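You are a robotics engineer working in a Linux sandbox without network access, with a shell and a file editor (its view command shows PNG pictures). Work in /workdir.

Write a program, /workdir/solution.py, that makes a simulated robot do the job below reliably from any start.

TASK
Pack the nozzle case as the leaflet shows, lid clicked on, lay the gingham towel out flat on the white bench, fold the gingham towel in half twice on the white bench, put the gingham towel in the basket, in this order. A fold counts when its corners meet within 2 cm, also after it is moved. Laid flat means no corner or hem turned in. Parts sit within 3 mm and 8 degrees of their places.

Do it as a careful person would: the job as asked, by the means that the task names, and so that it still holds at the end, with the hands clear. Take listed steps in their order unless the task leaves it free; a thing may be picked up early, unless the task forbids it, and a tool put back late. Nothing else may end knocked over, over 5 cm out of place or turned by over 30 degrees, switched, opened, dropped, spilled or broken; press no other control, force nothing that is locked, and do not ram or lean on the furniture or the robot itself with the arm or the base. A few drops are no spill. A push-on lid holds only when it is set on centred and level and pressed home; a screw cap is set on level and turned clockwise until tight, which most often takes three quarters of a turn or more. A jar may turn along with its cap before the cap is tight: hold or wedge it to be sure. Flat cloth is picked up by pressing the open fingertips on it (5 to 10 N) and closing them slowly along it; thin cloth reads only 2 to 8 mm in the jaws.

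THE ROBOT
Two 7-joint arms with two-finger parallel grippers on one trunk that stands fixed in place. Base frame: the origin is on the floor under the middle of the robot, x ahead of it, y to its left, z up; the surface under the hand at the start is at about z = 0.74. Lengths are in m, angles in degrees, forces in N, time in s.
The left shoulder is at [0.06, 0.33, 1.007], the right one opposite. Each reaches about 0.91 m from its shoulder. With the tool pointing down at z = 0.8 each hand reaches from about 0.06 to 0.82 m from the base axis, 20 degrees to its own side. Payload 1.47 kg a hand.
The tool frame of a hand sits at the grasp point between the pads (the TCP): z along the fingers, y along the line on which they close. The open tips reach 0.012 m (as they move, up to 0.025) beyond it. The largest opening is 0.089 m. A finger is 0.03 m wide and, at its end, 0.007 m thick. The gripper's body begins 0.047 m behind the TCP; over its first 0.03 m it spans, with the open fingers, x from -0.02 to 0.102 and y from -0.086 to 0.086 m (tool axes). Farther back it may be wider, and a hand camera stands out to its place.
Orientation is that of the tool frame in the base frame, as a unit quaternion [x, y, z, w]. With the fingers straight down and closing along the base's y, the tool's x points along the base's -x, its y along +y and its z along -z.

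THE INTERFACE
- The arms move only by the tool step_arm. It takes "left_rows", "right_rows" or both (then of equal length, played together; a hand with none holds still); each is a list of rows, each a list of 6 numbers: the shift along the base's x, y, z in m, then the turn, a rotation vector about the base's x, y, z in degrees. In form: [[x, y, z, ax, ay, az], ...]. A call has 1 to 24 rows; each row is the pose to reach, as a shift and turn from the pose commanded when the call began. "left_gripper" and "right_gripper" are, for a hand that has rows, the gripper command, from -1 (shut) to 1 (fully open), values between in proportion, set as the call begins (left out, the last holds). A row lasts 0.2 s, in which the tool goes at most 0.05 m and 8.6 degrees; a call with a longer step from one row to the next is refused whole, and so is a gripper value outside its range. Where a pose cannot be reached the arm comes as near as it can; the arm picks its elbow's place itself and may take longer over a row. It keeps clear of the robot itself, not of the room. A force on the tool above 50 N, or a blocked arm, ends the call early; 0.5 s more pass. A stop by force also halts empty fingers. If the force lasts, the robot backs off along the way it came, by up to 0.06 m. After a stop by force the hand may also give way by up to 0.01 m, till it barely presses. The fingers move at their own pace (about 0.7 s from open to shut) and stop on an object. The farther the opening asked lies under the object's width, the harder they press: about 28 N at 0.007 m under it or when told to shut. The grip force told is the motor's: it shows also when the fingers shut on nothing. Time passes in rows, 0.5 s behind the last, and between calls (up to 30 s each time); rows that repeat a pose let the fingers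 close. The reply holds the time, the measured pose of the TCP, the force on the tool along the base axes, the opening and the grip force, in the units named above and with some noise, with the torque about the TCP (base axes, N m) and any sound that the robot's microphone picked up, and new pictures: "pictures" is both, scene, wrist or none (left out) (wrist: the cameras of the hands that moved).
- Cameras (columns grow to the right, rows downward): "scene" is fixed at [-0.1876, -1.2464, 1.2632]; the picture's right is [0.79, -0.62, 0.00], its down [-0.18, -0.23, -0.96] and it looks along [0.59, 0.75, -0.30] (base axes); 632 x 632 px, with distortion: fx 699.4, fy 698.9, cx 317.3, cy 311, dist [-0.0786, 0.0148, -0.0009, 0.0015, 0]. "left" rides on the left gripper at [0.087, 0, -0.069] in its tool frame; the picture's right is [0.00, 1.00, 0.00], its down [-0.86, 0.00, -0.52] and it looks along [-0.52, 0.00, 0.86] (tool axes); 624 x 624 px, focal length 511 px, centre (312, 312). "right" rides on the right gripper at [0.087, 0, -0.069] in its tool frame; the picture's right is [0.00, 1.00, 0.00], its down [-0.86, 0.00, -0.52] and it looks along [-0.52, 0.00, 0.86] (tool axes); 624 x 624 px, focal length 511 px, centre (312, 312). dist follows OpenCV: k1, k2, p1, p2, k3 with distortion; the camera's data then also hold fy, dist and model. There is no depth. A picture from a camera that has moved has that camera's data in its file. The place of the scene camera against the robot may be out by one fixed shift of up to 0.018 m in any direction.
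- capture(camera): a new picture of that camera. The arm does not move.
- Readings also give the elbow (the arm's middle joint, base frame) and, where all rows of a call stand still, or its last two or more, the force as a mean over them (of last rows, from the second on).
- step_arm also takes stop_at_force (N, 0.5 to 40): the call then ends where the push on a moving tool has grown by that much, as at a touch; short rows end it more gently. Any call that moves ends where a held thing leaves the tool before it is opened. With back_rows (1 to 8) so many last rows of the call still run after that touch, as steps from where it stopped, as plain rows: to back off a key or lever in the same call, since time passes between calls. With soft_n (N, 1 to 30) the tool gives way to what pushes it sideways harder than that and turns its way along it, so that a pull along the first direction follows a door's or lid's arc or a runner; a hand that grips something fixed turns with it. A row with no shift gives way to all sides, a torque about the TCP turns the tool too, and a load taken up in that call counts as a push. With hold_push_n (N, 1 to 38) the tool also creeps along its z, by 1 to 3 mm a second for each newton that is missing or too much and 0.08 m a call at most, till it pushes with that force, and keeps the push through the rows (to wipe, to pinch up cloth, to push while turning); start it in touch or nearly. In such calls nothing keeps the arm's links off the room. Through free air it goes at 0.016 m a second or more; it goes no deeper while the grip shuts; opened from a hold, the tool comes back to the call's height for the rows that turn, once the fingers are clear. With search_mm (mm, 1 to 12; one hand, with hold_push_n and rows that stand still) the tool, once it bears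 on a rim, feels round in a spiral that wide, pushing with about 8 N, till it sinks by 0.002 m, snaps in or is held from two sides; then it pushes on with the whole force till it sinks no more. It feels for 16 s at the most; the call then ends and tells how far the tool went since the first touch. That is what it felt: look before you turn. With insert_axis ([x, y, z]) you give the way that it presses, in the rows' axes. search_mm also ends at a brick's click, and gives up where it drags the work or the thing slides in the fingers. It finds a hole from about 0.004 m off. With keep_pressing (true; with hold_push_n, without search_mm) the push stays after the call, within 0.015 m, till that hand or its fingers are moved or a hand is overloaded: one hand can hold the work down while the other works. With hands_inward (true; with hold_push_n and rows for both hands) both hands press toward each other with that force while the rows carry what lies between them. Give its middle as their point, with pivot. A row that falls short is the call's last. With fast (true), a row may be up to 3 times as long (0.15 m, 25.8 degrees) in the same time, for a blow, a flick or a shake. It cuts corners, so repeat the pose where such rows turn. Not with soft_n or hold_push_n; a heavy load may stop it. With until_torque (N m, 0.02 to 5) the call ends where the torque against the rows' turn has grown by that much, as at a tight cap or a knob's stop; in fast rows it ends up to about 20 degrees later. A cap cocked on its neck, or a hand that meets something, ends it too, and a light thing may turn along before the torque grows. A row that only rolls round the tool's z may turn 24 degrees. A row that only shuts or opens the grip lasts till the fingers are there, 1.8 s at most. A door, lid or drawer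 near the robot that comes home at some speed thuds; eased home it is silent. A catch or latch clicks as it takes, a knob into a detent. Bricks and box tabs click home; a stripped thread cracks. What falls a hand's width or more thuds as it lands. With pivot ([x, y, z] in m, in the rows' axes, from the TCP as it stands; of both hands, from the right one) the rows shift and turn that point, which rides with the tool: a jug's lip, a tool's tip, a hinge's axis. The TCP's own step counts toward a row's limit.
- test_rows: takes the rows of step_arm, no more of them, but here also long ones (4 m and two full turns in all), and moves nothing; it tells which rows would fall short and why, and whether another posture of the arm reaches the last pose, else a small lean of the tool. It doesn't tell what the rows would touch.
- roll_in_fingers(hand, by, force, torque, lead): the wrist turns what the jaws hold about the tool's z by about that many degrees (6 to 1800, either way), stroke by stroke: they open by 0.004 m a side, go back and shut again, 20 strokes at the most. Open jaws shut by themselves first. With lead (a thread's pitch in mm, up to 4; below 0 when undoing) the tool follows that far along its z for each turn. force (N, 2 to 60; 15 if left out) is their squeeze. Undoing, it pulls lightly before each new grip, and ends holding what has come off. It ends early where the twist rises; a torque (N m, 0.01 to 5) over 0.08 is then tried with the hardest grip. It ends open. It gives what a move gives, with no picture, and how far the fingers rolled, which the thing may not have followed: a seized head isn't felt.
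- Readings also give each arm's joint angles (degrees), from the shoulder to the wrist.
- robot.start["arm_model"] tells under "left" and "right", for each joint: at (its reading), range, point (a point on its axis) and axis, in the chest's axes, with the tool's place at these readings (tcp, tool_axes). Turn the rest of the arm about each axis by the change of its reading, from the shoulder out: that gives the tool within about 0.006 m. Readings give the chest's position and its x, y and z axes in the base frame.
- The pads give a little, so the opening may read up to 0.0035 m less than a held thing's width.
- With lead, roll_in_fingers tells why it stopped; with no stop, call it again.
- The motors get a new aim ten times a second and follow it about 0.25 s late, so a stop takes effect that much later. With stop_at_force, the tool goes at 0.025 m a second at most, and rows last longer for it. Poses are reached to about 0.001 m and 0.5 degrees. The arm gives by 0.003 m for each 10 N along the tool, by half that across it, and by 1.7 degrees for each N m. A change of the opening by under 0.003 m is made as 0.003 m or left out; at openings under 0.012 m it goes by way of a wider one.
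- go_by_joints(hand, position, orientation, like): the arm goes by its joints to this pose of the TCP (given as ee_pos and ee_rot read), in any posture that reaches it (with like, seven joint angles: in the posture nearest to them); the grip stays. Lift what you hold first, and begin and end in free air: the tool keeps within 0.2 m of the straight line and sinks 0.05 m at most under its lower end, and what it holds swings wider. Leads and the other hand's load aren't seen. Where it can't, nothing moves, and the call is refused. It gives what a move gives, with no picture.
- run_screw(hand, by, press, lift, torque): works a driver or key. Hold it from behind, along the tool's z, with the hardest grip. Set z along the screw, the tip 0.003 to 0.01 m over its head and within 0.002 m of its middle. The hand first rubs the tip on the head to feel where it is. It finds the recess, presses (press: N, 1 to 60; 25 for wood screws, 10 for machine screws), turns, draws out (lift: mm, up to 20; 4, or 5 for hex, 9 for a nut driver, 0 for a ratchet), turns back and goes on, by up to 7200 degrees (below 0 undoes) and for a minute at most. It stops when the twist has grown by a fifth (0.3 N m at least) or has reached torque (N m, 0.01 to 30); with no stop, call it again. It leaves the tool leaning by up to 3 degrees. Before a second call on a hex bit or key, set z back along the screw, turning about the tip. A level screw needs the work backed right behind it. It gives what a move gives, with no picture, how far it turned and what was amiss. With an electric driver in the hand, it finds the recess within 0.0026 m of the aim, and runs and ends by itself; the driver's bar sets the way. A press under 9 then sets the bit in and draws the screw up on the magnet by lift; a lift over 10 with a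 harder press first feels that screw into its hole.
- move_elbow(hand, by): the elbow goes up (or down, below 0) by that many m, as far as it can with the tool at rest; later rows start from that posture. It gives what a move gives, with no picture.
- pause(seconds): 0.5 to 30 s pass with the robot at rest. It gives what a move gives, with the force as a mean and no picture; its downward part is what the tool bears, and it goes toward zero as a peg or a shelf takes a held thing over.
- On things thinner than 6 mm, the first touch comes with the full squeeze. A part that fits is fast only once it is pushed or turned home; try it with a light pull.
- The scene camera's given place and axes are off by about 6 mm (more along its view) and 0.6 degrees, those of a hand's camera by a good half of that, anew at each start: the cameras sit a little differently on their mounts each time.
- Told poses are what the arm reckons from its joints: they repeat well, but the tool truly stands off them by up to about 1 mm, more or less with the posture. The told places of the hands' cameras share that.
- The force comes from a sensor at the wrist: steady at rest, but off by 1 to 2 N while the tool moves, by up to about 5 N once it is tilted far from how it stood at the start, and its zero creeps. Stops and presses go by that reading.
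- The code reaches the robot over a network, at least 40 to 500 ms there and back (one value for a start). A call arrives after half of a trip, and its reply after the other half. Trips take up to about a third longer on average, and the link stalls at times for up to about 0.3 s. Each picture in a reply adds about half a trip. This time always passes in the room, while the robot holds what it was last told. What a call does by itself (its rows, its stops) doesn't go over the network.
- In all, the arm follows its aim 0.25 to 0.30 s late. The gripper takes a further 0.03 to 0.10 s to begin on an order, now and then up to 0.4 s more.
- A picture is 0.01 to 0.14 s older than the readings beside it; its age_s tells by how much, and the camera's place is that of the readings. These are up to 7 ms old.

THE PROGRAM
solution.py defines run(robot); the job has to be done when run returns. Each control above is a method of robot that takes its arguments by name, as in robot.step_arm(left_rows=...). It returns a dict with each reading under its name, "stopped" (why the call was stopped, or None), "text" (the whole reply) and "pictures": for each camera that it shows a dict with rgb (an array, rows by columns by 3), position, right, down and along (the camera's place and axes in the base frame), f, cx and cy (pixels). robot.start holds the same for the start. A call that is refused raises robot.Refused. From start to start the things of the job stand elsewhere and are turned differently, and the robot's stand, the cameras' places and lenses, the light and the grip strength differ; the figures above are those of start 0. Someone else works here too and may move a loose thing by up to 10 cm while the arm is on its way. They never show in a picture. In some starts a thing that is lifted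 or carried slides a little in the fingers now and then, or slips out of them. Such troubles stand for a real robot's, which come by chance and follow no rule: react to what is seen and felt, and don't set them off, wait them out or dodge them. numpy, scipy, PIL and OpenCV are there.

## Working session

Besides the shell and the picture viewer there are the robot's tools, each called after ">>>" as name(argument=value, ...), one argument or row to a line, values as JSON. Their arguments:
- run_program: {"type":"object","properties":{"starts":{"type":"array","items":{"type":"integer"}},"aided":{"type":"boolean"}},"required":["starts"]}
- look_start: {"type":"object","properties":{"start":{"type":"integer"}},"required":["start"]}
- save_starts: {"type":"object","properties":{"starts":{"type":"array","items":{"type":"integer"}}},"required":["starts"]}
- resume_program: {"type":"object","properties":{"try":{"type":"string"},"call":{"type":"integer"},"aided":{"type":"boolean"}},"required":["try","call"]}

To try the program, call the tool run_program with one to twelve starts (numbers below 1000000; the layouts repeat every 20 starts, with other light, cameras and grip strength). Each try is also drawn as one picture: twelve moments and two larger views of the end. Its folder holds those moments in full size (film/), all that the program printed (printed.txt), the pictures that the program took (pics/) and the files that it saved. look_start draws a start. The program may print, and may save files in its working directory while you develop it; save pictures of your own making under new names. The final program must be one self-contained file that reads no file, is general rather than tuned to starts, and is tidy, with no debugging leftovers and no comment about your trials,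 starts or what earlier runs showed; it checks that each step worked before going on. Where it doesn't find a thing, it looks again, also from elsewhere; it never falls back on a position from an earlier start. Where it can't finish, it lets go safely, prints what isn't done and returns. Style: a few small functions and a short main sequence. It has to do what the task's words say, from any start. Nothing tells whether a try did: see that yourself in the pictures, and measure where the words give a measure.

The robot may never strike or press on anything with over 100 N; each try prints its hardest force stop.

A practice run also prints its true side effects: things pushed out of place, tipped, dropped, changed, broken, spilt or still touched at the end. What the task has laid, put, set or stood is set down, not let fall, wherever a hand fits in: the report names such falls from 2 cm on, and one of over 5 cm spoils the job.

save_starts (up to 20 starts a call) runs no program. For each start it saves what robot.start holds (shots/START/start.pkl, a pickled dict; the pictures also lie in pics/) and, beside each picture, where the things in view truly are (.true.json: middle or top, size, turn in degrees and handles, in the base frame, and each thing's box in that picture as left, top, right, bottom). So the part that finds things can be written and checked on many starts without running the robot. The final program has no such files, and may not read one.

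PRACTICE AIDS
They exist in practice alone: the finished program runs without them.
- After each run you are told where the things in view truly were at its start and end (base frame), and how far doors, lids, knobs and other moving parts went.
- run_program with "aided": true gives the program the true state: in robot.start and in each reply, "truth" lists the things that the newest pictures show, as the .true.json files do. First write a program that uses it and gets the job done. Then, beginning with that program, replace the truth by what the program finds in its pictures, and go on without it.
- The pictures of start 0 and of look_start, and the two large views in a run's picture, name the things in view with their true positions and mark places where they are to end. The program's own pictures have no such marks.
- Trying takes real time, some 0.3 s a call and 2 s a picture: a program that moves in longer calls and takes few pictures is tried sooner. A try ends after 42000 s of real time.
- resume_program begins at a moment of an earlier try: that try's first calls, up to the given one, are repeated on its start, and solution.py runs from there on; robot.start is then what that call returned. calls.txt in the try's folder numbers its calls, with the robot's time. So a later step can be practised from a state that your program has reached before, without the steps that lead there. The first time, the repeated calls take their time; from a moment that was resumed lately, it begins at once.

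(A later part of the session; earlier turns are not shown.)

>>> run_program(
  starts=[0,1,2,3,14,17,103,107,114],
  aided=true,
)

```text
start 0: the program ran to its end; ended at 186 s after 119 calls; force stops 0; side effects: none; picture: runs/004_start0/film.png
truly, at the start (base frame, m): nozzle case middle [0.501, -0.333, 0.76], turned -76.0 degrees; large piping nozzle middle [0.403, -0.291, 0.764], turned -76.0 degrees; large piping nozzle middle [0.35, -0.348, 0.764], turned -76.0 degrees; large piping nozzle middle [0.424, -0.374, 0.764], turned -76.0 degrees; large piping nozzle middle [0.371, -0.431, 0.764], turned -76.0 degrees; small piping nozzle middle [0.34, -0.306, 0.759], turned -76.0 degrees; small piping nozzle middle [0.413, -0.332, 0.759], turned -76.0 degrees; small piping nozzle middle [0.361, -0.39, 0.759], turned -76.0 degrees; small piping nozzle middle [0.434, -0.416, 0.759], turned -76.0 degrees; nozzle case lid middle [0.584, -0.312, 0.769], turned -76.0 degrees; gingham towel middle [0.454, 0.023, 0.762], its own corners [[0.441, 0.047, 0.741], [0.523, -0.1, 0.745], [0.374, -0.082, 0.741], [0.417, 0.193, 0.761]], 21% lying open; white bench top [0.596, 0.045, 0.74], turned -90.0 degrees; draining tray middle [0.462, -0.342, 0.744], turned -76.0 degrees; nozzle leaflet middle [0.783, 0.086, 0.873], turned -85.0 degrees
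truly, at the end (base frame, m): nozzle case middle [0.511, -0.336, 0.76], turned -76.0 degrees; large piping nozzle middle [0.517, -0.315, 0.776], turned -76.0 degrees; large piping nozzle middle [0.535, -0.388, 0.776], turned -76.0 degrees; large piping nozzle middle [0.508, -0.279, 0.776], turned -76.0 degrees; large piping nozzle middle [0.526, -0.351, 0.776], turned -75.0 degrees; small piping nozzle middle [0.51, -0.394, 0.771], turned -77.0 degrees; small piping nozzle middle [0.491, -0.321, 0.771], turned -76.0 degrees; small piping nozzle middle [0.502, -0.358, 0.771], turned -76.0 degrees; small piping nozzle middle [0.484, -0.286, 0.771], turned -76.0 degrees; nozzle case lid middle [0.511, -0.336, 0.776], turned -76.0 degrees; gingham towel middle [0.454, 0.023, 0.762], its own corners [[0.441, 0.047, 0.741], [0.523, -0.1, 0.745], [0.374, -0.082, 0.741], [0.417, 0.193, 0.761]], 21% lying open; white bench top [0.596, 0.045, 0.74], turned -90.0 degrees; draining tray middle [0.466, -0.343, 0.744], turned -76.0 degrees; nozzle leaflet middle [0.783, 0.086, 0.873], turned -85.0 degrees
3404 -0.306   0.7759] F[-0.4, -0.4, 0.2] o=0.0151 
carry t=138.7 real=703 | r [ 0.5053 -0.3934  0.8352] F[-0.6, -0.4, -0.2] o=0.0151 
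   held [(array([ 0.0007, -0.0006, -0.0162]), 0)]
seat t=143.6 real=728 | r [ 0.505  -0.3938  0.7877] F[-0.7, -0.2, 0.5] o=0.0151 | STOP stopped in row 6 (right hand): the force on the tool changed by as muc
   seated [(array([ 0.0008, -0.0013,  0.771 ]), 0)]
lidgrip t=158.2 real=786 | r [ 0.585  -0.3121  0.7903] F[-0.5, -0.5, -0.1] o=0.0532 
lidcarry t=161.7 real=806 | r [ 0.5064 -0.3342  0.8546] F[-0.5, -0.2, -0.5] o=0.0532 
{'nozzle case': {'name': 'nozzle case', 'centre': [0.506, -0.336, 0.76], 'size': [0.158, 0.057, 0.033], 'yaw': -76.0, 'tilt': 0, 'foot_top_z': [0.744, 0.777]}, 'nozzle case lid': {'name': 'nozzle case lid', 'centre': [0.506, -0.335, 0.834], 'size': [0.157, 0.056, 0.051], 'yaw': -76.0, 'tilt': 0, 'foot_top_z': [0.808, 0.86]}}
lidnear t=164.1 real=817 | r [ 0.5068 -0.3347  0.8116] F[-0.4, -0.5, -0.5] o=0.0556 
lidtouch t=166.9 real=829 | r [ 0.5061 -0.3345  0.8   ] F[-0.5, -0.5, -0.3] o=0.0559 | STOP stopped in row 6 (right hand): the force on the tool changed by as muc
[{'name': 'nozzle case lid', 'centre': [0.506, -0.335, 0.78], 'size': [0.157, 0.056, 0.051], 'yaw': -76.0, 'tilt': 0, 'foot_top_z': [0.754, 0.805]}] [{'name': 'nozzle case', 'centre': [0.506, -0.335, 0.76], 'size': [0.158, 0.057, 0.033], 'yaw': -76.0, 'tilt': 0, 'foot_top_z': [0.744, 0.777]}]
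push10 t=169.7 real=849 | r [ 0.508  -0.3349  0.7968] F[-2.8, -0.6, 9.1] o=0.0559 
push20 t=171.8 real=864 | r [ 0.5087 -0.3354  0.7965] F[-5.0, 0.6, 20.3] o=0.0559 
push30 t=174.0 real=880 | r [ 0.51   -0.3356  0.7945] F[-7.3, 0.2, 28.8] o=0.0559  heard: snap
push38 t=176.1 real=904 | r [ 0.5111 -0.3364  0.7823] F[-5.3, -0.4, 28.6] o=0.0559 
[{'name': 'nozzle case lid', 'centre': [0.51, -0.336, 0.775], 'size': [0.157, 0.056, 0.051], 'yaw': -76.0, 'tilt': 0, 'foot_top_z': [0.75, 0.801]}] [{'name': 'nozzle case', 'centre': [0.51, -0.336, 0.76], 'size': [0.158, 0.057, 0.033], 'yaw': -76.0, 'tilt': 0, 'foot_top_z': [0.744, 0.777]}]
[{'name': 'nozzle case lid', 'centre': [0.511, -0.336, 0.776], 'size': [0.157, 0.056, 0.051], 'yaw': -76.0, 'tilt': 0, 'foot_top_z': [0.75, 0.801]}] [{'name': 'nozzle case', 'centre': [0.511, -0.336, 0.76], 'size': [0.158, 0.057, 0.033], 'yaw': -76.0, 'tilt': 0, 'foot_top_z': [0.744, 0.777]}]
end t=185.3 real=963 | l [0.462  0.0266 1.0791] F[-0.1, -0.3, 0.1] o=0.0887 | r [ 0.471  -0.3349  0.8369] F[-0.4, -0.7, 0.3] o=0.0801

start 1: the program ran to its end; ended at 143 s after 121 calls; force stops 2, the hardest at 50 N; side effects: none; picture: runs/004_start1/film.png
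truly, at the start (base frame, m): nozzle case middle [0.554, -0.339, 0.76], turned -91.0 degrees; large piping nozzle middle [0.471, -0.272, 0.764], turned -91.0 degrees; large piping nozzle middle [0.405, -0.314, 0.764], turned -91.0 degrees; large piping nozzle middle [0.469, -0.358, 0.764], turned -91.0 degrees; large piping nozzle middle [0.402, -0.4, 0.764], turned -91.0 degrees; small piping nozzle middle [0.406, -0.271, 0.759], turned -91.0 degrees; small piping nozzle middle [0.47, -0.315, 0.759], turned -91.0 degrees; small piping nozzle middle [0.404, -0.357, 0.759], turned -91.0 degrees; small piping nozzle middle [0.467, -0.401, 0.759], turned -91.0 degrees; nozzle case lid middle [0.639, -0.341, 0.769], turned -91.0 degrees; gingham towel middle [0.504, 0.023, 0.762], its own corners [[0.491, 0.047, 0.741], [0.573, -0.1, 0.745], [0.424, -0.082, 0.741], [0.467, 0.193, 0.761]], 21% lying open; white bench top [0.646, 0.045, 0.74], turned -90.0 degrees; basket top [0.504, 0.457, 0.745], turned -90.0 degrees; draining tray middle [0.514, -0.338, 0.744], turned -91.0 degrees
truly, at the end (base frame, m): nozzle case middle [0.568, -0.332, 0.76], turned -93.0 degrees; large piping nozzle middle [0.582, -0.276, 0.776], turned -93.0 degrees; large piping nozzle middle [0.579, -0.35, 0.776], turned -90.0 degrees; large piping nozzle middle [0.581, -0.313, 0.776], turned -92.0 degrees; large piping nozzle middle [0.577, -0.388, 0.776], turned -93.0 degrees; small piping nozzle middle [0.416, -0.262, 0.759], turned -92.0 degrees; small piping nozzle middle [0.557, -0.275, 0.771], turned -93.0 degrees; small piping nozzle middle [0.411, -0.349, 0.759], turned -92.0 degrees; small piping nozzle middle [0.477, -0.305, 0.75], turned -48.0 degrees; nozzle case lid middle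 [0.568, -0.332, 0.776], turned -93.0 degrees; gingham towel middle [0.504, 0.023, 0.762], its own corners [[0.491, 0.047, 0.741], [0.573, -0.1, 0.745], [0.424, -0.082, 0.741], [0.467, 0.193, 0.761]], 21% lying open; white bench top [0.646, 0.045, 0.74], turned -90.0 degrees; basket top [0.504, 0.457, 0.745], turned -90.0 degrees; draining tray middle [0.522, -0.332, 0.744], turned -93.0 degrees
ool changed by as muc stops so far: 2, the hardest at 50 N
   seated []
lidgrip t=121.2 real=669 | r [ 0.6447 -0.3384  0.7904] F[0.2, -0.2, 2.1] o=0.0531  stops so far: 2, the hardest at 50 N
lidcarry t=123.0 real=679 | r [ 0.5614 -0.3322  0.8549] F[0.1, -0.1, -0.5] o=0.0531  stops so far: 2, the hardest at 50 N
{'nozzle case': {'name': 'nozzle case', 'centre': [0.562, -0.332, 0.76], 'size': [0.158, 0.057, 0.033], 'yaw': -93.0, 'tilt': 0, 'foot_top_z': [0.744, 0.777]}, 'nozzle case lid': {'name': 'nozzle case lid', 'centre': [0.562, -0.332, 0.834], 'size': [0.157, 0.056, 0.051], 'yaw': -93.0, 'tilt': 0, 'foot_top_z': [0.809, 0.86]}}
lidnear t=124.6 real=686 | r [ 0.5629 -0.332   0.8116] F[0.1, -0.3, -0.3] o=0.0557  stops so far: 2, the hardest at 50 N
lidtouch t=126.9 real=697 | r [ 0.5634 -0.3319  0.7972] F[-0.4, -0.3, 0.2] o=0.056 | STOP stopped in row 7 (right hand): the force on the tool changed by as muc stops so far: 2, the hardest at 50 N
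[{'name': 'nozzle case lid', 'centre': [0.564, -0.332, 0.777], 'size': [0.157, 0.056, 0.051], 'yaw': -93.0, 'tilt': 0, 'foot_top_z': [0.751, 0.802]}] [{'name': 'nozzle case', 'centre': [0.564, -0.332, 0.76], 'size': [0.158, 0.057, 0.033], 'yaw': -93.0, 'tilt': 0, 'foot_top_z': [0.744, 0.777]}]
push10 t=128.9 real=711 | r [ 0.5644 -0.3318  0.7971] F[-1.9, -0.5, 9.5] o=0.056  stops so far: 2, the hardest at 50 N
push20 t=130.8 real=723 | r [ 0.565  -0.3317  0.7957] F[-5.7, -0.5, 19.9] o=0.056  heard: snap stops so far: 2, the hardest at 50 N
push30 t=132.6 real=736 | r [ 0.5671 -0.3314  0.7955] F[-7.3, -1.0, 30.6] o=0.056  stops so far: 2, the hardest at 50 N
push38 t=134.4 real=747 | r [ 0.5682 -0.3311  0.7866] F[-4.9, 0.0, 31.1] o=0.056  stops so far: 2, the hardest at 50 N
[{'name': 'nozzle case lid', 'centre': [0.569, -0.331, 0.775], 'size': [0.157, 0.056, 0.051], 'yaw': -93.0, 'tilt': 0, 'foot_top_z': [0.75, 0.801]}] [{'name': 'nozzle case', 'centre': [0.569, -0.331, 0.76], 'size': [0.158, 0.057, 0.033], 'yaw': -93.0, 'tilt': 0, 'foot_top_z': [0.744, 0.777]}]
[{'name': 'nozzle case lid', 'centre': [0.568, -0.332, 0.776], 'size': [0.157, 0.056, 0.051], 'yaw': -93.0, 'tilt': 0, 'foot_top_z': [0.75, 0.801]}] [{'name': 'nozzle case', 'centre': [0.568, -0.332, 0.76], 'size': [0.158, 0.057, 0.033], 'yaw': -93.0, 'tilt': 0, 'foot_top_z': [0.744, 0.777]}]
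end t=142.6 real=787 | l [0.3786 0.1007 1.0895] F[0.0, 0.2, 0.1] o=0.0887 | r [ 0.5287 -0.3334  0.8336] F[0.2, -0.4, 0.3] o=0.08  stops so far: 2, the hardest at 50 N

start 2: the program ran to its end; ended at 160 s after 119 calls; force stops 0; side effects: none; picture: runs/004_start2/film.png
truly, at the start (base frame, m): nozzle case middle [0.554, -0.355, 0.76], turned -86.0 degrees; large piping nozzle middle [0.465, -0.297, 0.764], turned -86.0 degrees; large piping nozzle middle [0.403, -0.344, 0.764], turned -86.0 degrees; large piping nozzle middle [0.471, -0.382, 0.764], turned -86.0 degrees; large piping nozzle middle [0.409, -0.43, 0.764], turned -86.0 degrees; small piping nozzle middle [0.4, -0.301, 0.759], turned -86.0 degrees; small piping nozzle middle [0.468, -0.34, 0.759], turned -86.0 degrees; small piping nozzle middle [0.406, -0.387, 0.759], turned -86.0 degrees; small piping nozzle middle [0.474, -0.425, 0.759], turned -86.0 degrees; nozzle case lid middle [0.639, -0.349, 0.769], turned -86.0 degrees; gingham towel middle [0.504, 0.023, 0.762], its own corners [[0.491, 0.047, 0.741], [0.573, -0.1, 0.745], [0.424, -0.082, 0.741], [0.467, 0.193, 0.761]], 21% lying open; white bench top [0.646, 0.045, 0.74], turned -90.0 degrees; draining tray middle [0.515, -0.358, 0.744], turned -86.0 degrees; basket middle [0.489, 0.397, 0.762], turned -79.0 degrees; nozzle leaflet middle [0.851, 0.082, 0.873], turned -89.0 degrees
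truly, at the end (base frame, m): nozzle case middle [0.563, -0.35, 0.76], turned -86.0 degrees; large piping nozzle middle [0.573, -0.33, 0.776], turned -85.0 degrees; large piping nozzle middle [0.579, -0.404, 0.776], turned -86.0 degrees; large piping nozzle middle [0.57, -0.293, 0.776], turned -85.0 degrees; large piping nozzle middle [0.575, -0.367, 0.776], turned -83.0 degrees; small piping nozzle middle [0.552, -0.407, 0.771], turned -86.0 degrees; small piping nozzle middle [0.547, -0.332, 0.771], turned -86.0 degrees; small piping nozzle middle [0.55, -0.369, 0.771], turned -86.0 degrees; small piping nozzle middle [0.544, -0.295, 0.771], turned -86.0 degrees; nozzle case lid middle [0.563, -0.35, 0.776], turned -86.0 degrees; gingham towel middle [0.504, 0.023, 0.762], its own corners [[0.491, 0.047, 0.741], [0.573, -0.1, 0.745], [0.424, -0.082, 0.741], [0.467, 0.193, 0.761]], 21% lying open; white bench top [0.646, 0.045, 0.74], turned -90.0 degrees; draining tray middle [0.517, -0.357, 0.744], turned -86.0 degrees; basket middle [0.489, 0.397, 0.762], turned -79.0 degrees; nozzle leaflet middle [0.851, 0.082, 0.873], turned -89.0 degrees
.1 real=621 | r [ 0.4009 -0.3015  0.7766] F[0.2, 0.2, 0.0] o=0.0149 
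carry t=122.4 real=631 | r [ 0.5481 -0.4098  0.8358] F[-0.2, 0.2, 0.1] o=0.0149 
   held [(array([-0.0001,  0.0008, -0.0168]), 0)]
seat t=126.0 real=652 | r [ 0.548  -0.4088  0.7886] F[0.1, 0.4, 0.2] o=0.0149 | STOP stopped in row 6 (right hand): the force on the tool changed by as muc
   seated [(array([0.001 , 0.0008, 0.771 ]), 0)]
lidgrip t=137.7 real=711 | r [ 0.6398 -0.3497  0.7899] F[-0.2, 0.1, 0.0] o=0.0541 
lidcarry t=140.0 real=728 | r [ 0.5582 -0.351   0.8544] F[-0.3, 0.1, -0.5] o=0.0541 
{'nozzle case': {'name': 'nozzle case', 'centre': [0.559, -0.351, 0.76], 'size': [0.158, 0.057, 0.033], 'yaw': -86.0, 'tilt': 0, 'foot_top_z': [0.744, 0.777]}, 'nozzle case lid': {'name': 'nozzle case lid', 'centre': [0.559, -0.35, 0.834], 'size': [0.157, 0.056, 0.051], 'yaw': -86.0, 'tilt': 0, 'foot_top_z': [0.808, 0.859]}}
lidnear t=141.9 real=739 | r [ 0.5588 -0.3496  0.812 ] F[-0.1, 0.2, -0.4] o=0.0554 
lidtouch t=144.2 real=754 | r [ 0.5587 -0.3496  0.8017] F[0.1, 0.4, 0.1] o=0.0561 | STOP stopped in row 6 (right hand): the force on the tool changed by as muc
[{'name': 'nozzle case lid', 'centre': [0.559, -0.349, 0.781], 'size': [0.157, 0.056, 0.051], 'yaw': -86.0, 'tilt': 0, 'foot_top_z': [0.756, 0.807]}] [{'name': 'nozzle case', 'centre': [0.559, -0.351, 0.76], 'size': [0.158, 0.057, 0.033], 'yaw': -86.0, 'tilt': 0, 'foot_top_z': [0.744, 0.777]}]
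push10 t=146.5 real=774 | r [ 0.5595 -0.3503  0.7969] F[-1.2, -0.3, 9.9] o=0.0561 
push20 t=148.5 real=786 | r [ 0.5603 -0.3509  0.7959] F[-4.8, 1.1, 20.1] o=0.0561  heard: snap
push30 t=150.5 real=797 | r [ 0.5613 -0.3511  0.7861] F[-5.5, 0.2, 23.5] o=0.0561 
push38 t=152.4 real=814 | r [ 0.5623 -0.3511  0.7702] F[-8.2, 1.7, 33.9] o=0.0561 
[{'name': 'nozzle case lid', 'centre': [0.562, -0.35, 0.775], 'size': [0.157, 0.056, 0.051], 'yaw': -86.0, 'tilt': 0, 'foot_top_z': [0.75, 0.801]}] [{'name': 'nozzle case', 'centre': [0.562, -0.35, 0.76], 'size': [0.158, 0.057, 0.033], 'yaw': -86.0, 'tilt': 0, 'foot_top_z': [0.744, 0.777]}]
[{'name': 'nozzle case lid', 'centre': [0.563, -0.35, 0.776], 'size': [0.157, 0.056, 0.051], 'yaw': -86.0, 'tilt': 0, 'foot_top_z': [0.75, 0.801]}] [{'name': 'nozzle case', 'centre': [0.563, -0.35, 0.76], 'size': [0.158, 0.057, 0.033], 'yaw': -86.0, 'tilt': 0, 'foot_top_z': [0.744, 0.777]}]
end t=159.5 real=853 | l [0.4568 0.0765 0.9958] F[0.2, 0.3, -0.6] o=0.0888 | r [ 0.5254 -0.3473  0.8328] F[0.3, 0.1, -0.2] o=0.0795

start 3: the program ran to its end; ended at 162 s after 119 calls; force stops 0; side effects: none; picture: runs/004_start3/film.png
truly, at the start (base frame, m): nozzle case middle [0.501, -0.38, 0.76], turned -90.0 degrees; large piping nozzle middle [0.416, -0.315, 0.764], turned -90.0 degrees; large piping nozzle middle [0.351, -0.358, 0.764], turned -90.0 degrees; large piping nozzle middle [0.416, -0.401, 0.764], turned -90.0 degrees; large piping nozzle middle [0.351, -0.444, 0.764], turned -90.0 degrees; small piping nozzle middle [0.351, -0.315, 0.759], turned -90.0 degrees; small piping nozzle middle [0.416, -0.358, 0.759], turned -90.0 degrees; small piping nozzle middle [0.351, -0.401, 0.759], turned -90.0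 degrees; small piping nozzle middle [0.416, -0.444, 0.759], turned -90.0 degrees; nozzle case lid middle [0.586, -0.38, 0.769], turned -90.0 degrees; gingham towel middle [0.454, -0.027, 0.762], its own corners [[0.441, -0.002, 0.741], [0.523, -0.15, 0.745], [0.374, -0.132, 0.741], [0.417, 0.143, 0.761]], 21% lying open; white bench top [0.596, -0.005, 0.74], turned -90.0 degrees; basket top [0.452, 0.423, 0.745], turned -82.0 degrees; draining tray middle [0.461, -0.38, 0.744], turned -90.0 degrees; nozzle leaflet middle [0.792, 0.028, 0.873], turned -95.0 degrees; basket middle [0.452, 0.423, 0.762], turned -82.0 degrees
truly, at the end (base frame, m): nozzle case middle [0.509, -0.38, 0.76], turned -90.0 degrees; large piping nozzle middle [0.521, -0.323, 0.776], turned -87.0 degrees; large piping nozzle middle [0.522, -0.398, 0.776], turned -90.0 degrees; large piping nozzle middle [0.522, -0.36, 0.776], turned -90.0 degrees; large piping nozzle middle [0.522, -0.435, 0.776], turned -90.0 degrees; small piping nozzle middle [0.495, -0.399, 0.771], turned -90.0 degrees; small piping nozzle middle [0.495, -0.323, 0.771], turned -90.0 degrees; small piping nozzle middle [0.495, -0.436, 0.771], turned -90.0 degrees; small piping nozzle middle [0.495, -0.36, 0.771], turned -91.0 degrees; nozzle case lid middle [0.509, -0.38, 0.776], turned -90.0 degrees; gingham towel middle [0.454, -0.027, 0.762], its own corners [[0.441, -0.002, 0.741], [0.523, -0.15, 0.745], [0.374, -0.132, 0.741], [0.417, 0.143, 0.761]], 21% lying open; white bench top [0.596, -0.005, 0.74], turned -90.0 degrees; basket top [0.452, 0.423, 0.745], turned -82.0 degrees; draining tray middle [0.464, -0.38, 0.744], turned -90.0 degrees; nozzle leaflet middle [0.792, 0.028, 0.873], turned -95.0 degrees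; basket middle [0.452, 0.423, 0.762], turned -82.0 degrees
 real=635 | r [ 0.3532 -0.4008  0.7762] F[0.1, -0.3, 0.0] o=0.0148 
carry t=123.2 real=646 | r [ 0.4925 -0.4349  0.8361] F[-0.1, -0.5, 0.0] o=0.0148 
   held [(array([-0.0005, -0.0001, -0.0161]), 0)]
seat t=126.8 real=669 | r [ 0.4926 -0.4353  0.7881] F[0.0, -0.3, 0.8] o=0.0148 | STOP stopped in row 6 (right hand): the force on the tool changed by as muc
   seated [(array([0.   , 0.   , 0.771]), 0)]
lidgrip t=139.0 real=730 | r [ 0.5875 -0.3798  0.7905] F[0.2, -0.4, 2.2] o=0.0536 
lidcarry t=141.4 real=750 | r [ 0.5057 -0.3786  0.8548] F[-0.1, -0.3, -0.3] o=0.0533 
{'nozzle case': {'name': 'nozzle case', 'centre': [0.507, -0.379, 0.76], 'size': [0.158, 0.057, 0.033], 'yaw': -90.0, 'tilt': 0, 'foot_top_z': [0.744, 0.777]}, 'nozzle case lid': {'name': 'nozzle case lid', 'centre': [0.506, -0.379, 0.828], 'size': [0.157, 0.056, 0.051], 'yaw': -90.0, 'tilt': 0, 'foot_top_z': [0.802, 0.854]}}
lidnear t=143.4 real=761 | r [ 0.5065 -0.3788  0.812 ] F[0.0, -0.5, -0.3] o=0.0559 
lidtouch t=145.7 real=775 | r [ 0.5069 -0.3786  0.8029] F[-0.1, -0.2, 0.5] o=0.0559 | STOP stopped in row 5 (right hand): the force on the tool changed by as muc
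[{'name': 'nozzle case lid', 'centre': [0.507, -0.379, 0.777], 'size': [0.157, 0.056, 0.051], 'yaw': -90.0, 'tilt': 0, 'foot_top_z': [0.751, 0.802]}] [{'name': 'nozzle case', 'centre': [0.507, -0.379, 0.76], 'size': [0.158, 0.057, 0.033], 'yaw': -90.0, 'tilt': 0, 'foot_top_z': [0.744, 0.777]}]
push10 t=148.2 real=789 | r [ 0.5074 -0.3786  0.8027] F[-1.8, 0.0, 8.9] o=0.0559 
push20 t=150.2 real=806 | r [ 0.5082 -0.3791  0.8026] F[-4.7, 1.4, 19.5] o=0.0559 
push30 t=152.2 real=819 | r [ 0.5088 -0.38    0.7947] F[-6.3, 1.0, 24.4] o=0.0559  heard: snap
push38 t=154.2 real=840 | r [ 0.5097 -0.3806  0.7767] F[-2.3, 0.4, 24.7] o=0.0559 
[{'name': 'nozzle case lid', 'centre': [0.51, -0.38, 0.775], 'size': [0.157, 0.056, 0.051], 'yaw': -90.0, 'tilt': 0, 'foot_top_z': [0.75, 0.801]}] [{'name': 'nozzle case', 'centre': [0.51, -0.38, 0.76], 'size': [0.158, 0.057, 0.033], 'yaw': -90.0, 'tilt': 0, 'foot_top_z': [0.744, 0.777]}]
[{'name': 'nozzle case lid', 'centre': [0.509, -0.38, 0.776], 'size': [0.157, 0.056, 0.051], 'yaw': -90.0, 'tilt': 0, 'foot_top_z': [0.75, 0.801]}] [{'name': 'nozzle case', 'centre': [0.509, -0.38, 0.76], 'size': [0.158, 0.057, 0.033], 'yaw': -90.0, 'tilt': 0, 'foot_top_z': [0.744, 0.777]}]
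end t=161.8 real=877 | l [0.4589 0.0599 1.0159] F[0.0, -0.2, 0.4] o=0.0888 | r [ 0.4734 -0.3768  0.8374] F[-0.3, -0.3, 0.1] o=0.0799

start 14: the program ran to its end; ended at 141 s after 119 calls; force stops 0; side effects: none; picture: runs/004_start14/film.png
truly, at the start (base frame, m): nozzle case middle [0.651, -0.28, 0.76], turned -90.0 degrees; large piping nozzle middle [0.566, -0.216, 0.764], turned -90.0 degrees; large piping nozzle middle [0.501, -0.259, 0.764], turned -90.0 degrees; large piping nozzle middle [0.566, -0.302, 0.764], turned -90.0 degrees; large piping nozzle middle [0.501, -0.345, 0.764], turned -90.0 degrees; small piping nozzle middle [0.501, -0.216, 0.759], turned -90.0 degrees; small piping nozzle middle [0.566, -0.259, 0.759], turned -90.0 degrees; small piping nozzle middle [0.501, -0.302, 0.759], turned -90.0 degrees; small piping nozzle middle [0.566, -0.345, 0.759], turned -90.0 degrees; nozzle case lid middle [0.736, -0.28, 0.769], turned -90.0 degrees; gingham towel middle [0.604, 0.073, 0.762], its own corners [[0.591, 0.097, 0.741], [0.673, -0.05, 0.745], [0.524, -0.032, 0.741], [0.567, 0.243, 0.761]], 21% lying open; white bench top [0.746, 0.095, 0.74], turned -90.0 degrees; draining tray middle [0.611, -0.28, 0.744], turned -90.0 degrees
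truly, at the end (base frame, m): nozzle case middle [0.663, -0.281, 0.76], turned -90.0 degrees; large piping nozzle middle [0.675, -0.225, 0.776], turned -87.0 degrees; large piping nozzle middle [0.675, -0.299, 0.776], turned -90.0 degrees; large piping nozzle middle [0.675, -0.262, 0.776], turned -88.0 degrees; large piping nozzle middle [0.675, -0.337, 0.776], turned -90.0 degrees; small piping nozzle middle [0.649, -0.3, 0.771], turned -90.0 degrees; small piping nozzle middle [0.649, -0.225, 0.771], turned -90.0 degrees; small piping nozzle middle [0.649, -0.337, 0.771], turned -90.0 degrees; small piping nozzle middle [0.649, -0.262, 0.771], turned -90.0 degrees; nozzle case lid middle [0.664, -0.277, 0.778], turned -90.0 degrees; gingham towel middle [0.604, 0.073, 0.762], its own corners [[0.591, 0.097, 0.741], [0.673, -0.05, 0.745], [0.524, -0.032, 0.741], [0.567, 0.243, 0.761]], 21% lying open; white bench top [0.746, 0.095, 0.74], turned -90.0 degrees; draining tray middle [0.616, -0.28, 0.744], turned -90.0 degrees
ip t=103.1 real=568 | r [ 0.5029 -0.3023  0.7745] F[-0.2, -0.2, -0.2] o=0.0157 
carry t=105.0 real=574 | r [ 0.6429 -0.3377  0.835 ] F[-0.3, -0.4, -0.2] o=0.0157 
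   held [(array([ 0.0001,  0.0007, -0.016 ]), 0)]
seat t=108.2 real=595 | r [ 0.6429 -0.3368  0.7869] F[-0.2, -0.3, 0.4] o=0.0157 | STOP stopped in row 6 (right hand): the force on the tool changed by as muc
   seated [(array([0.   , 0.   , 0.771]), 0)]
lidgrip t=119.1 real=651 | r [ 0.7381 -0.2809  0.7903] F[0.3, -0.3, -0.4] o=0.0538 
lidcarry t=121.5 real=668 | r [ 0.6566 -0.2805  0.8548] F[-0.3, -0.1, -0.3] o=0.0538 
{'nozzle case': {'name': 'nozzle case', 'centre': [0.657, -0.28, 0.76], 'size': [0.158, 0.057, 0.033], 'yaw': -90.0, 'tilt': 0, 'foot_top_z': [0.744, 0.777]}, 'nozzle case lid': {'name': 'nozzle case lid', 'centre': [0.656, -0.28, 0.834], 'size': [0.157, 0.056, 0.051], 'yaw': -90.0, 'tilt': 0, 'foot_top_z': [0.808, 0.86]}}
lidnear t=123.2 real=679 | r [ 0.6571 -0.2782  0.8117] F[0.1, -0.3, -0.8] o=0.0557 
lidtouch t=125.3 real=693 | r [ 0.6569 -0.2779  0.8017] F[-0.3, -0.4, 0.4] o=0.056 | STOP stopped in row 6 (right hand): the force on the tool changed by as muc
[{'name': 'nozzle case lid', 'centre': [0.657, -0.277, 0.781], 'size': [0.157, 0.056, 0.051], 'yaw': -90.0, 'tilt': 0, 'foot_top_z': [0.756, 0.807]}] [{'name': 'nozzle case', 'centre': [0.657, -0.28, 0.76], 'size': [0.158, 0.057, 0.033], 'yaw': -89.0, 'tilt': 0, 'foot_top_z': [0.744, 0.777]}]
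push10 t=127.4 real=715 | r [ 0.6583 -0.2775  0.7992] F[-1.5, 0.1, 7.5] o=0.056 
push20 t=129.3 real=734 | r [ 0.6596 -0.2775  0.7981] F[-5.8, -0.3, 19.9] o=0.056 
push30 t=131.1 real=751 | r [ 0.662  -0.2778  0.7956] F[-6.1, -0.1, 26.7] o=0.056 
push38 t=133.0 real=772 | r [ 0.6636 -0.2782  0.7722] F[-5.1, -0.4, 26.7] o=0.056 
[{'name': 'nozzle case lid', 'centre': [0.663, -0.277, 0.778], 'size': [0.157, 0.056, 0.051], 'yaw': -90.0, 'tilt': 2, 'foot_top_z': [0.75, 0.807]}] [{'name': 'nozzle case', 'centre': [0.663, -0.281, 0.76], 'size': [0.158, 0.057, 0.033], 'yaw': -90.0, 'tilt': 0, 'foot_top_z': [0.744, 0.777]}]
[{'name': 'nozzle case lid', 'centre': [0.664, -0.277, 0.778], 'size': [0.157, 0.056, 0.051], 'yaw': -90.0, 'tilt': 2, 'foot_top_z': [0.75, 0.807]}] [{'name': 'nozzle case', 'centre': [0.663, -0.281, 0.76], 'size': [0.158, 0.057, 0.033], 'yaw': -90.0, 'tilt': 0, 'foot_top_z': [0.744, 0.777]}]
end t=141.1 real=810 | l [0.4309 0.1689 1.0641] F[0.5, 0.3, -0.1] o=0.089 | r [ 0.6204 -0.2779  0.8297] F[-0.1, -0.6, 0.1] o=0.08

start 17: the program ran to its end; ended at 153 s after 119 calls; force stops 0; side effects: none; picture: runs/004_start17/film.png
truly, at the start (base frame, m): nozzle case middle [0.552, -0.269, 0.76], turned -89.0 degrees; large piping nozzle middle [0.466, -0.206, 0.764], turned -89.0 degrees; large piping nozzle middle [0.402, -0.25, 0.764], turned -89.0 degrees; large piping nozzle middle [0.467, -0.292, 0.764], turned -89.0 degrees; large piping nozzle middle [0.403, -0.336, 0.764], turned -89.0 degrees; small piping nozzle middle [0.401, -0.207, 0.759], turned -89.0 degrees; small piping nozzle middle [0.467, -0.249, 0.759], turned -89.0 degrees; small piping nozzle middle [0.402, -0.293, 0.759], turned -89.0 degrees; small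 piping nozzle middle [0.468, -0.335, 0.759], turned -89.0 degrees; nozzle case lid middle [0.637, -0.268, 0.769], turned -89.0 degrees; gingham towel middle [0.504, 0.073, 0.762], its own corners [[0.491, 0.097, 0.741], [0.573, -0.05, 0.745], [0.424, -0.032, 0.741], [0.467, 0.243, 0.761]], 21% lying open; white bench top [0.646, 0.095, 0.74], turned -90.0 degrees; draining tray middle [0.512, -0.27, 0.744], turned -89.0 degrees
truly, at the end (base frame, m): nozzle case middle [0.561, -0.269, 0.76], turned -89.0 degrees; large piping nozzle middle [0.573, -0.25, 0.776], turned -88.0 degrees; large piping nozzle middle [0.574, -0.325, 0.776], turned -89.0 degrees; large piping nozzle middle [0.572, -0.213, 0.776], turned -86.0 degrees; large piping nozzle middle [0.573, -0.287, 0.776], turned -88.0 degrees; small piping nozzle middle [0.547, -0.326, 0.771], turned -90.0 degrees; small piping nozzle middle [0.546, -0.251, 0.771], turned -89.0 degrees; small piping nozzle middle [0.547, -0.288, 0.771], turned -89.0 degrees; small piping nozzle middle [0.546, -0.213, 0.771], turned -89.0 degrees; nozzle case lid middle [0.561, -0.269, 0.776], turned -89.0 degrees; gingham towel middle [0.504, 0.073, 0.762], its own corners [[0.491, 0.097, 0.741], [0.573, -0.05, 0.745], [0.424, -0.032, 0.741], [0.467, 0.243, 0.761]], 21% lying open; white bench top [0.646, 0.095, 0.74], turned -90.0 degrees; basket top [0.499, 0.455, 0.745], turned -88.0 degrees; draining tray middle [0.515, -0.27, 0.744], turned -89.0 degrees
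al=612 | r [ 0.4021 -0.207   0.7765] F[0.4, 0.5, -0.4] o=0.0148 
carry t=115.5 real=625 | r [ 0.5442 -0.3256  0.8359] F[-0.5, 0.6, -0.3] o=0.0137 
   held [(array([-0.0002, -0.0004, -0.0199]), 0)]
seat t=118.9 real=646 | r [ 0.5439 -0.3254  0.7908] F[-0.2, 0.4, 0.8] o=0.0137 | STOP stopped in row 6 (right hand): the force on the tool changed by as muc
   seated [(array([0.    , 0.0002, 0.771 ]), 0)]
lidgrip t=130.9 real=708 | r [ 0.6381 -0.2669  0.7904] F[0.2, 0.0, 0.3] o=0.0533 
lidcarry t=133.0 real=723 | r [ 0.5565 -0.2685  0.8548] F[0.3, 0.3, -0.6] o=0.0533 
{'nozzle case': {'name': 'nozzle case', 'centre': [0.557, -0.269, 0.76], 'size': [0.158, 0.057, 0.033], 'yaw': -89.0, 'tilt': 0, 'foot_top_z': [0.744, 0.777]}, 'nozzle case lid': {'name': 'nozzle case lid', 'centre': [0.557, -0.269, 0.834], 'size': [0.157, 0.056, 0.051], 'yaw': -89.0, 'tilt': 0, 'foot_top_z': [0.808, 0.86]}}
lidnear t=134.8 real=735 | r [ 0.5571 -0.268   0.812 ] F[0.2, 0.4, -0.5] o=0.0555 
lidtouch t=137.0 real=749 | r [ 0.5576 -0.268   0.8043] F[-0.3, 0.5, 0.6] o=0.0559 | STOP stopped in row 5 (right hand): the force on the tool changed by as muc
[{'name': 'nozzle case lid', 'centre': [0.558, -0.269, 0.777], 'size': [0.157, 0.056, 0.051], 'yaw': -89.0, 'tilt': 0, 'foot_top_z': [0.751, 0.803]}] [{'name': 'nozzle case', 'centre': [0.557, -0.269, 0.76], 'size': [0.158, 0.057, 0.033], 'yaw': -89.0, 'tilt': 0, 'foot_top_z': [0.744, 0.777]}]
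push10 t=139.2 real=770 | r [ 0.5582 -0.268   0.8039] F[-2.9, 1.5, 10.2] o=0.0559 
push20 t=141.2 real=784 | r [ 0.5584 -0.2679  0.803 ] F[-5.4, 0.7, 19.8] o=0.0559  heard: snap
push30 t=143.1 real=797 | r [ 0.5601 -0.2683  0.799 ] F[-6.8, 1.0, 26.9] o=0.0559 
push38 t=145.0 real=811 | r [ 0.5611 -0.2685  0.7827] F[-4.1, 0.6, 26.4] o=0.0559 
[{'name': 'nozzle case lid', 'centre': [0.561, -0.269, 0.775], 'size': [0.157, 0.056, 0.051], 'yaw': -89.0, 'tilt': 0, 'foot_top_z': [0.75, 0.801]}] [{'name': 'nozzle case', 'centre': [0.561, -0.269, 0.76], 'size': [0.158, 0.057, 0.033], 'yaw': -89.0, 'tilt': 0, 'foot_top_z': [0.744, 0.777]}]
[{'name': 'nozzle case lid', 'centre': [0.561, -0.269, 0.776], 'size': [0.157, 0.056, 0.051], 'yaw': -89.0, 'tilt': 0, 'foot_top_z': [0.75, 0.801]}] [{'name': 'nozzle case', 'centre': [0.561, -0.269, 0.76], 'size': [0.158, 0.057, 0.033], 'yaw': -89.0, 'tilt': 0, 'foot_top_z': [0.744, 0.777]}]
end t=152.2 real=847 | l [0.3756 0.1094 1.0657] F[0.4, 0.4, -0.1] o=0.0888 | r [ 0.5226 -0.2682  0.8357] F[0.2, 0.2, -0.3] o=0.0799

start 103: the program ran to its end; ended at 30 s after 17 calls; force stops 0; side effects: none; picture: runs/004_start103/film.png
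truly, at the start (base frame, m): nozzle case middle [0.501, -0.38, 0.76], turned -90.0 degrees; large piping nozzle middle [0.416, -0.316, 0.764], turned -90.0 degrees; large piping nozzle middle [0.351, -0.359, 0.764], turned -90.0 degrees; large piping nozzle middle [0.416, -0.402, 0.764], turned -90.0 degrees; large piping nozzle middle [0.351, -0.445, 0.764], turned -90.0 degrees; small piping nozzle middle [0.351, -0.316, 0.759], turned -90.0 degrees; small piping nozzle middle [0.416, -0.359, 0.759], turned -90.0 degrees; small piping nozzle middle [0.351, -0.402, 0.759], turned -90.0 degrees; small piping nozzle middle [0.416, -0.445, 0.759], turned -90.0 degrees; nozzle case lid middle [0.586, -0.38, 0.769], turned -90.0 degrees; gingham towel middle [0.454, -0.027, 0.762], its own corners [[0.441, -0.003, 0.741], [0.523, -0.15, 0.745], [0.374, -0.132, 0.741], [0.417, 0.143, 0.761]], 21% lying open; white bench top [0.596, -0.005, 0.74], turned -90.0 degrees; draining tray middle [0.461, -0.38, 0.744], turned -90.0 degrees
truly, at the end (base frame, m): nozzle case middle [0.501, -0.38, 0.76], turned -90.0 degrees; large piping nozzle middle [0.416, -0.316, 0.764], turned -90.0 degrees; large piping nozzle middle [0.351, -0.359, 0.764], turned -90.0 degrees; large piping nozzle middle [0.416, -0.402, 0.764], turned -90.0 degrees; large piping nozzle middle [0.351, -0.445, 0.764], turned -90.0 degrees; small piping nozzle middle [0.351, -0.316, 0.759], turned -90.0 degrees; small piping nozzle middle [0.416, -0.359, 0.759], turned -90.0 degrees; small piping nozzle middle [0.351, -0.402, 0.759], turned -90.0 degrees; small piping nozzle middle [0.416, -0.445, 0.759], turned -90.0 degrees; nozzle case lid middle [0.586, -0.38, 0.769], turned -90.0 degrees;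 gingham towel middle [0.432, -0.035, 0.744], its own corners [[0.562, 0.1, 0.741], [0.531, -0.206, 0.742], [0.332, -0.252, 0.741], [0.281, 0.152, 0.741]], 81% lying open; white bench top [0.596, -0.005, 0.74], turned -90.0 degrees; draining tray middle [0.461, -0.38, 0.744], turned -90.0 degrees
{'left': array([ 0.387 ,  0.0587,  1.0877, -0.1145,  0.1147, -0.1145]), 'right': array([ 0.4599, -0.4791,  1.0328, -0.3438, -0.    ,  0.    ])}
top t=5.5 real=22 | l [0.4264 0.0047 1.1603] F[0.6, -1.4, 0.3] o=0.0888 | r [ 0.4058 -0.355   1.0001] F[0.1, 0.1, -0.1] o=0.0888 
   towel start [[0.441, -0.003, 0.741], [0.523, -0.15, 0.745], [0.374, -0.132, 0.741], [0.417, 0.143, 0.761]] top 0.811 open 0.21 {}
push t=11.3 real=127 | l [0.4213 0.1385 0.7666] F[0.1, 0.2, 4.4] o=0.0403 | r [ 0.384  -0.1237  0.7657] F[-0.1, -1.3, 5.3] o=0.0399 
shut t=13.2 real=188 | l [0.4221 0.1385 0.7681] F[-0.5, 0.2, 6.6] o=0.0017 | r [ 0.3841 -0.1233  0.767 ] F[0.0, -0.4, 7.6] o=0.0008 
up t=15.8 real=247 | l [0.4541 0.1357 1.1167] F[0.1, 0.0, -0.3] o=0.0017 | r [ 0.4546 -0.1859  1.1176] F[0.1, -0.2, -0.4] o=0.0008 
   towel  [[0.426, 0.169, 0.796], [0.469, -0.171, 0.791], [0.435, -0.209, 1.03], [0.454, 0.122, 1.099]] top 1.1 open 0.16 {}
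taut t=18.3 real=297 | l [0.4542 0.1658 1.1172] F[-0.1, -1.9, -0.1] o=0.0017 | r [ 0.4539 -0.2167  1.1174] F[-0.1, 2.3, -0.2] o=0.0008 | STOP stopped in row 5 (right hand): the force on the tool changed by as muc
   towel  [[0.404, 0.163, 0.794], [0.453, -0.204, 0.797], [0.428, -0.224, 1.026], [0.454, 0.152, 1.1]] top 1.1 open 0.1 {}
laid t=24.4 real=403 | l [0.2861 0.163  0.7714] F[0.2, 0.0, 0.4] o=0.0017 | r [ 0.2861 -0.2126  0.7721] F[0.3, 0.1, -0.5] o=0.0008 
   towel  [[0.56, 0.101, 0.741], [0.531, -0.206, 0.742], [0.337, -0.255, 0.741], [0.286, 0.149, 0.754]] top 0.771 open 0.81 {}
top t=30.2 real=435 | l [0.4261 0.0056 1.1601] F[0.4, -1.4, 0.2] o=0.0888 | r [ 0.4061 -0.3561  1.0002] F[-0.2, 0.0, 0.1] o=0.0884 
   towel flat [[0.562, 0.1, 0.741], [0.531, -0.206, 0.742], [0.332, -0.252, 0.741], [0.281, 0.152, 0.741]] top 0.771 open 0.81 {}
end t=30.2 real=437 | l [0.4261 0.0056 1.1601] F[0.4, -1.4, 0.2] o=0.0888 | r [ 0.4061 -0.3561  1.0002] F[-0.2, 0.0, 0.1] o=0.0884

start 107: the program ran to its end; ended at 28 s after 17 calls; force stops 0; side effects: none; picture: runs/004_start107/film.png
truly, at the start (base frame, m): nozzle case middle [0.501, -0.234, 0.76], turned -92.0 degrees; large piping nozzle middle [0.418, -0.167, 0.764], turned -92.0 degrees; large piping nozzle middle [0.352, -0.208, 0.764], turned -92.0 degrees; large piping nozzle middle [0.415, -0.253, 0.764], turned -92.0 degrees; large piping nozzle middle [0.349, -0.294, 0.764], turned -92.0 degrees; small piping nozzle middle [0.353, -0.165, 0.759], turned -92.0 degrees; small piping nozzle middle [0.417, -0.21, 0.759], turned -92.0 degrees; small piping nozzle middle [0.35, -0.251, 0.759], turned -92.0 degrees; small piping nozzle middle [0.414, -0.296, 0.759], turned -92.0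 degrees; nozzle case lid middle [0.586, -0.237, 0.769], turned -92.0 degrees; gingham towel middle [0.454, 0.123, 0.762], its own corners [[0.441, 0.147, 0.741], [0.523, 0.0, 0.745], [0.374, 0.018, 0.741], [0.417, 0.293, 0.761]], 21% lying open; white bench top [0.596, 0.145, 0.74], turned -90.0 degrees; draining tray middle [0.461, -0.233, 0.744], turned -92.0 degrees; nozzle leaflet middle [0.778, 0.161, 0.873], turned -90.0 degrees
truly, at the end (base frame, m): nozzle case middle [0.501, -0.234, 0.76], turned -92.0 degrees; large piping nozzle middle [0.418, -0.167, 0.764], turned -92.0 degrees; large piping nozzle middle [0.352, -0.208, 0.764], turned -92.0 degrees; large piping nozzle middle [0.415, -0.253, 0.764], turned -92.0 degrees; large piping nozzle middle [0.349, -0.294, 0.764], turned -92.0 degrees; small piping nozzle middle [0.353, -0.165, 0.759], turned -92.0 degrees; small piping nozzle middle [0.417, -0.21, 0.759], turned -92.0 degrees; small piping nozzle middle [0.35, -0.251, 0.759], turned -92.0 degrees; small piping nozzle middle [0.414, -0.296, 0.759], turned -92.0 degrees; nozzle case lid middle [0.586, -0.237, 0.769], turned -92.0 degrees; gingham towel middle [0.426, 0.13, 0.742], its own corners [[0.543, 0.376, 0.758], [0.545, -0.044, 0.742], [0.292, -0.093, 0.741], [0.258, 0.303, 0.741]], 93% lying open; white bench top [0.596, 0.145, 0.74], turned -90.0 degrees; draining tray middle [0.461, -0.233, 0.744], turned -92.0 degrees
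{'left': array([ 0.4474,  0.1181,  1.0302,  0.    , -0.    ,  0.    ]), 'right': array([  0.3958,  -0.2397,   1.0787, 360.    ,  -0.    ,   0.    ])}
top t=5.4 real=18 | l [0.4259 0.1551 1.16  ] F[0.1, 0.3, 0.2] o=0.0887 | r [ 0.4063 -0.2046  1.    ] F[0.5, -0.1, 0.2] o=0.0887 
   towel start [[0.441, 0.147, 0.741], [0.523, 0.0, 0.745], [0.374, 0.018, 0.741], [0.417, 0.293, 0.761]] top 0.811 open 0.21 {}
push t=10.6 real=119 | l [0.4219 0.2889 0.7651] F[-1.3, -0.4, 6.1] o=0.0405 | r [0.3824 0.0278 0.7658] F[-1.2, 0.3, 6.8] o=0.0408 
shut t=12.4 real=170 | l [0.4226 0.2883 0.7661] F[0.1, -0.8, 5.8] o=0.0032 | r [0.3831 0.0275 0.767 ] F[0.1, 0.7, 4.9] o=0.0024 
up t=15.1 real=243 | l [0.4536 0.2858 1.1162] F[-0.3, -0.1, -0.4] o=0.0032 | r [ 0.455  -0.0368  1.117 ] F[0.1, 0.0, 0.1] o=0.0024 
   towel  [[0.499, 0.325, 0.846], [0.484, -0.078, 0.815], [0.454, -0.042, 1.084], [0.45, 0.285, 1.103]] top 1.126 open 0.13 {}
taut t=16.6 real=282 | l [0.4536 0.2925 1.1168] F[-0.3, -2.1, -0.2] o=0.0032 | r [ 0.4544 -0.0442  1.1173] F[0.1, 2.0, 0.0] o=0.0024 | STOP stopped in row 2 (right hand): the force on the tool changed by as muc
   towel  [[0.521, 0.332, 0.845], [0.488, -0.077, 0.814], [0.453, -0.05, 1.084], [0.45, 0.292, 1.103]] top 1.126 open 0.12 {}
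laid t=23.4 real=446 | l [0.2863 0.2904 0.7723] F[0.0, 0.0, 0.7] o=0.0032 | r [ 0.2864 -0.0396  0.7711] F[0.4, 0.0, 0.4] o=0.0024 
   towel  [[0.543, 0.376, 0.758], [0.546, -0.043, 0.741], [0.286, -0.048, 0.741], [0.283, 0.29, 0.755]] top 0.782 open 0.83 {}
top t=28.0 real=490 | l [0.4268 0.1562 1.1608] F[-0.4, 0.3, 0.3] o=0.0887 | r [ 0.4061 -0.2058  0.9995] F[0.3, 0.1, 0.0] o=0.0887 
   towel flat [[0.543, 0.376, 0.758], [0.545, -0.044, 0.742], [0.292, -0.093, 0.741], [0.258, 0.303, 0.741]] top 0.763 open 0.93 {}
end t=28.0 real=492 | l [0.4268 0.1562 1.1608] F[-0.4, 0.3, 0.3] o=0.0887 | r [ 0.4061 -0.2058  0.9995] F[0.3, 0.1, 0.0] o=0.0887

start 114: the program ran to its end; ended at 36 s after 18 calls; force stops 0; side effects: none; picture: runs/004_start114/film.png
truly, at the start (base frame, m): nozzle case middle [0.651, -0.28, 0.76], turned -90.0 degrees; large piping nozzle middle [0.566, -0.216, 0.764], turned -90.0 degrees; large piping nozzle middle [0.501, -0.259, 0.764], turned -90.0 degrees; large piping nozzle middle [0.566, -0.302, 0.764], turned -90.0 degrees; large piping nozzle middle [0.501, -0.345, 0.764], turned -90.0 degrees; small piping nozzle middle [0.501, -0.216, 0.759], turned -90.0 degrees; small piping nozzle middle [0.566, -0.259, 0.759], turned -90.0 degrees; small piping nozzle middle [0.501, -0.302, 0.759], turned -90.0 degrees; small piping nozzle middle [0.566, -0.345, 0.759], turned -90.0 degrees; nozzle case lid middle [0.736, -0.28, 0.769], turned -90.0 degrees; gingham towel middle [0.604, 0.073, 0.762], its own corners [[0.591, 0.097, 0.741], [0.673, -0.05, 0.745], [0.524, -0.032, 0.741], [0.567, 0.243, 0.761]], 21% lying open; white bench top [0.746, 0.095, 0.74], turned -90.0 degrees; basket top [0.591, 0.497,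 0.745], turned -88.0 degrees; draining tray middle [0.611, -0.28, 0.744], turned -90.0 degrees
truly, at the end (base frame, m): nozzle case middle [0.651, -0.28, 0.76], turned -90.0 degrees; large piping nozzle middle [0.566, -0.216, 0.764], turned -90.0 degrees; large piping nozzle middle [0.501, -0.259, 0.764], turned -90.0 degrees; large piping nozzle middle [0.566, -0.302, 0.764], turned -90.0 degrees; large piping nozzle middle [0.501, -0.345, 0.764], turned -90.0 degrees; small piping nozzle middle [0.501, -0.216, 0.759], turned -90.0 degrees; small piping nozzle middle [0.566, -0.259, 0.759], turned -90.0 degrees; small piping nozzle middle [0.501, -0.302, 0.759], turned -90.0 degrees; small piping nozzle middle [0.566, -0.345, 0.759], turned -90.0 degrees; nozzle case lid middle [0.736, -0.28, 0.769], turned -90.0 degrees; gingham towel middle [0.652, 0.301, 0.763], its own corners [[0.599, 0.322, 0.743], [0.672, 0.142, 0.754], [0.552, 0.324, 0.741], [0.521, 0.321, 0.741]], 20% lying open; white bench top [0.746, 0.095, 0.74], turned -90.0 degrees; basket top [0.591, 0.497, 0.745], turned -88.0 degrees; draining tray middle [0.611, -0.28, 0.744], turned -90.0 degrees; basket middle [0.591, 0.497, 0.762], turned -88.0 degrees
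{'left': array([ 0.3806,  0.0944,  1.0649,  0.    , -0.    ,  0.    ]), 'right': array([  0.3826,  -0.2597,   1.07  , 360.1146,  -0.    ,   0.    ])}
top t=5.5 real=20 | l [0.5759 0.1053 1.1599] F[0.0, 0.1, -0.2] o=0.0887 | r [ 0.5558 -0.2553  0.9999] F[0.3, 0.1, 0.1] o=0.0887 
   towel start [[0.591, 0.097, 0.741], [0.673, -0.05, 0.745], [0.524, -0.032, 0.741], [0.567, 0.243, 0.761]] top 0.811 open 0.21 {}
push t=11.5 real=108 | l [0.5722 0.2383 0.7667] F[-0.4, -0.5, 5.9] o=0.0409 | r [ 0.533  -0.023   0.7657] F[-0.1, 0.2, 5.5] o=0.0409 
shut t=13.5 real=186 | l [0.573  0.2386 0.768 ] F[0.4, -0.7, 6.2] o=0.0029 | r [ 0.5338 -0.0231  0.7665] F[0.8, 0.2, 6.0] o=0.0 
up t=15.0 real=224 | l [0.5701 0.2395 0.8586] F[0.0, -0.1, -0.2] o=0.0023 | r [ 0.5336 -0.0282  0.8593] F[0.2, -0.1, 0.1] o=0.0 | STOP stopped in row 3 (right hand): the held thing left the tool; the comma
   towel  [[0.591, 0.098, 0.741], [0.673, -0.05, 0.745], [0.514, -0.035, 0.741], [0.574, 0.244, 0.846]] top 0.846 open 0.22 {}
taut t=28.9 real=485 | l [0.6067 0.3047 1.1199] F[0.4, 0.4, -0.4] o=0.0023 | r [ 0.6052 -0.1548  1.1203] F[0.2, 0.2, 0.0] o=0.0 
   towel  [[0.563, 0.286, 0.803], [0.672, 0.139, 0.753], [0.502, 0.319, 0.741], [0.61, 0.309, 1.108]] top 1.108 open 0.15 {}
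laid t=31.3 real=513 | l [0.6564 0.3035 1.1199] F[0.2, 0.0, -0.4] o=0.0023 | r [ 0.6501 -0.154   1.1199] F[0.2, 0.1, 0.3] o=0.0 
   towel  [[0.616, 0.282, 0.803], [0.665, 0.144, 0.753], [0.551, 0.324, 0.741], [0.66, 0.307, 1.108]] top 1.108 open 0.14 {}
top t=36.0 real=541 | l [0.655  0.3027 1.1508] F[0.3, 0.2, 0.3] o=0.0884 | r [ 0.6498 -0.156   1.1219] F[0.3, 0.0, 0.3] o=0.0887 
   towel flat [[0.599, 0.322, 0.743], [0.672, 0.142, 0.754], [0.552, 0.324, 0.741], [0.521, 0.321, 0.741]] top 0.831 open 0.2 {}
end t=36.0 real=542 | l [0.655  0.3027 1.1508] F[0.3, 0.2, 0.3] o=0.0884 | r [ 0.6498 -0.156   1.1219] F[0.3, 0.0, 0.3] o=0.0887
```

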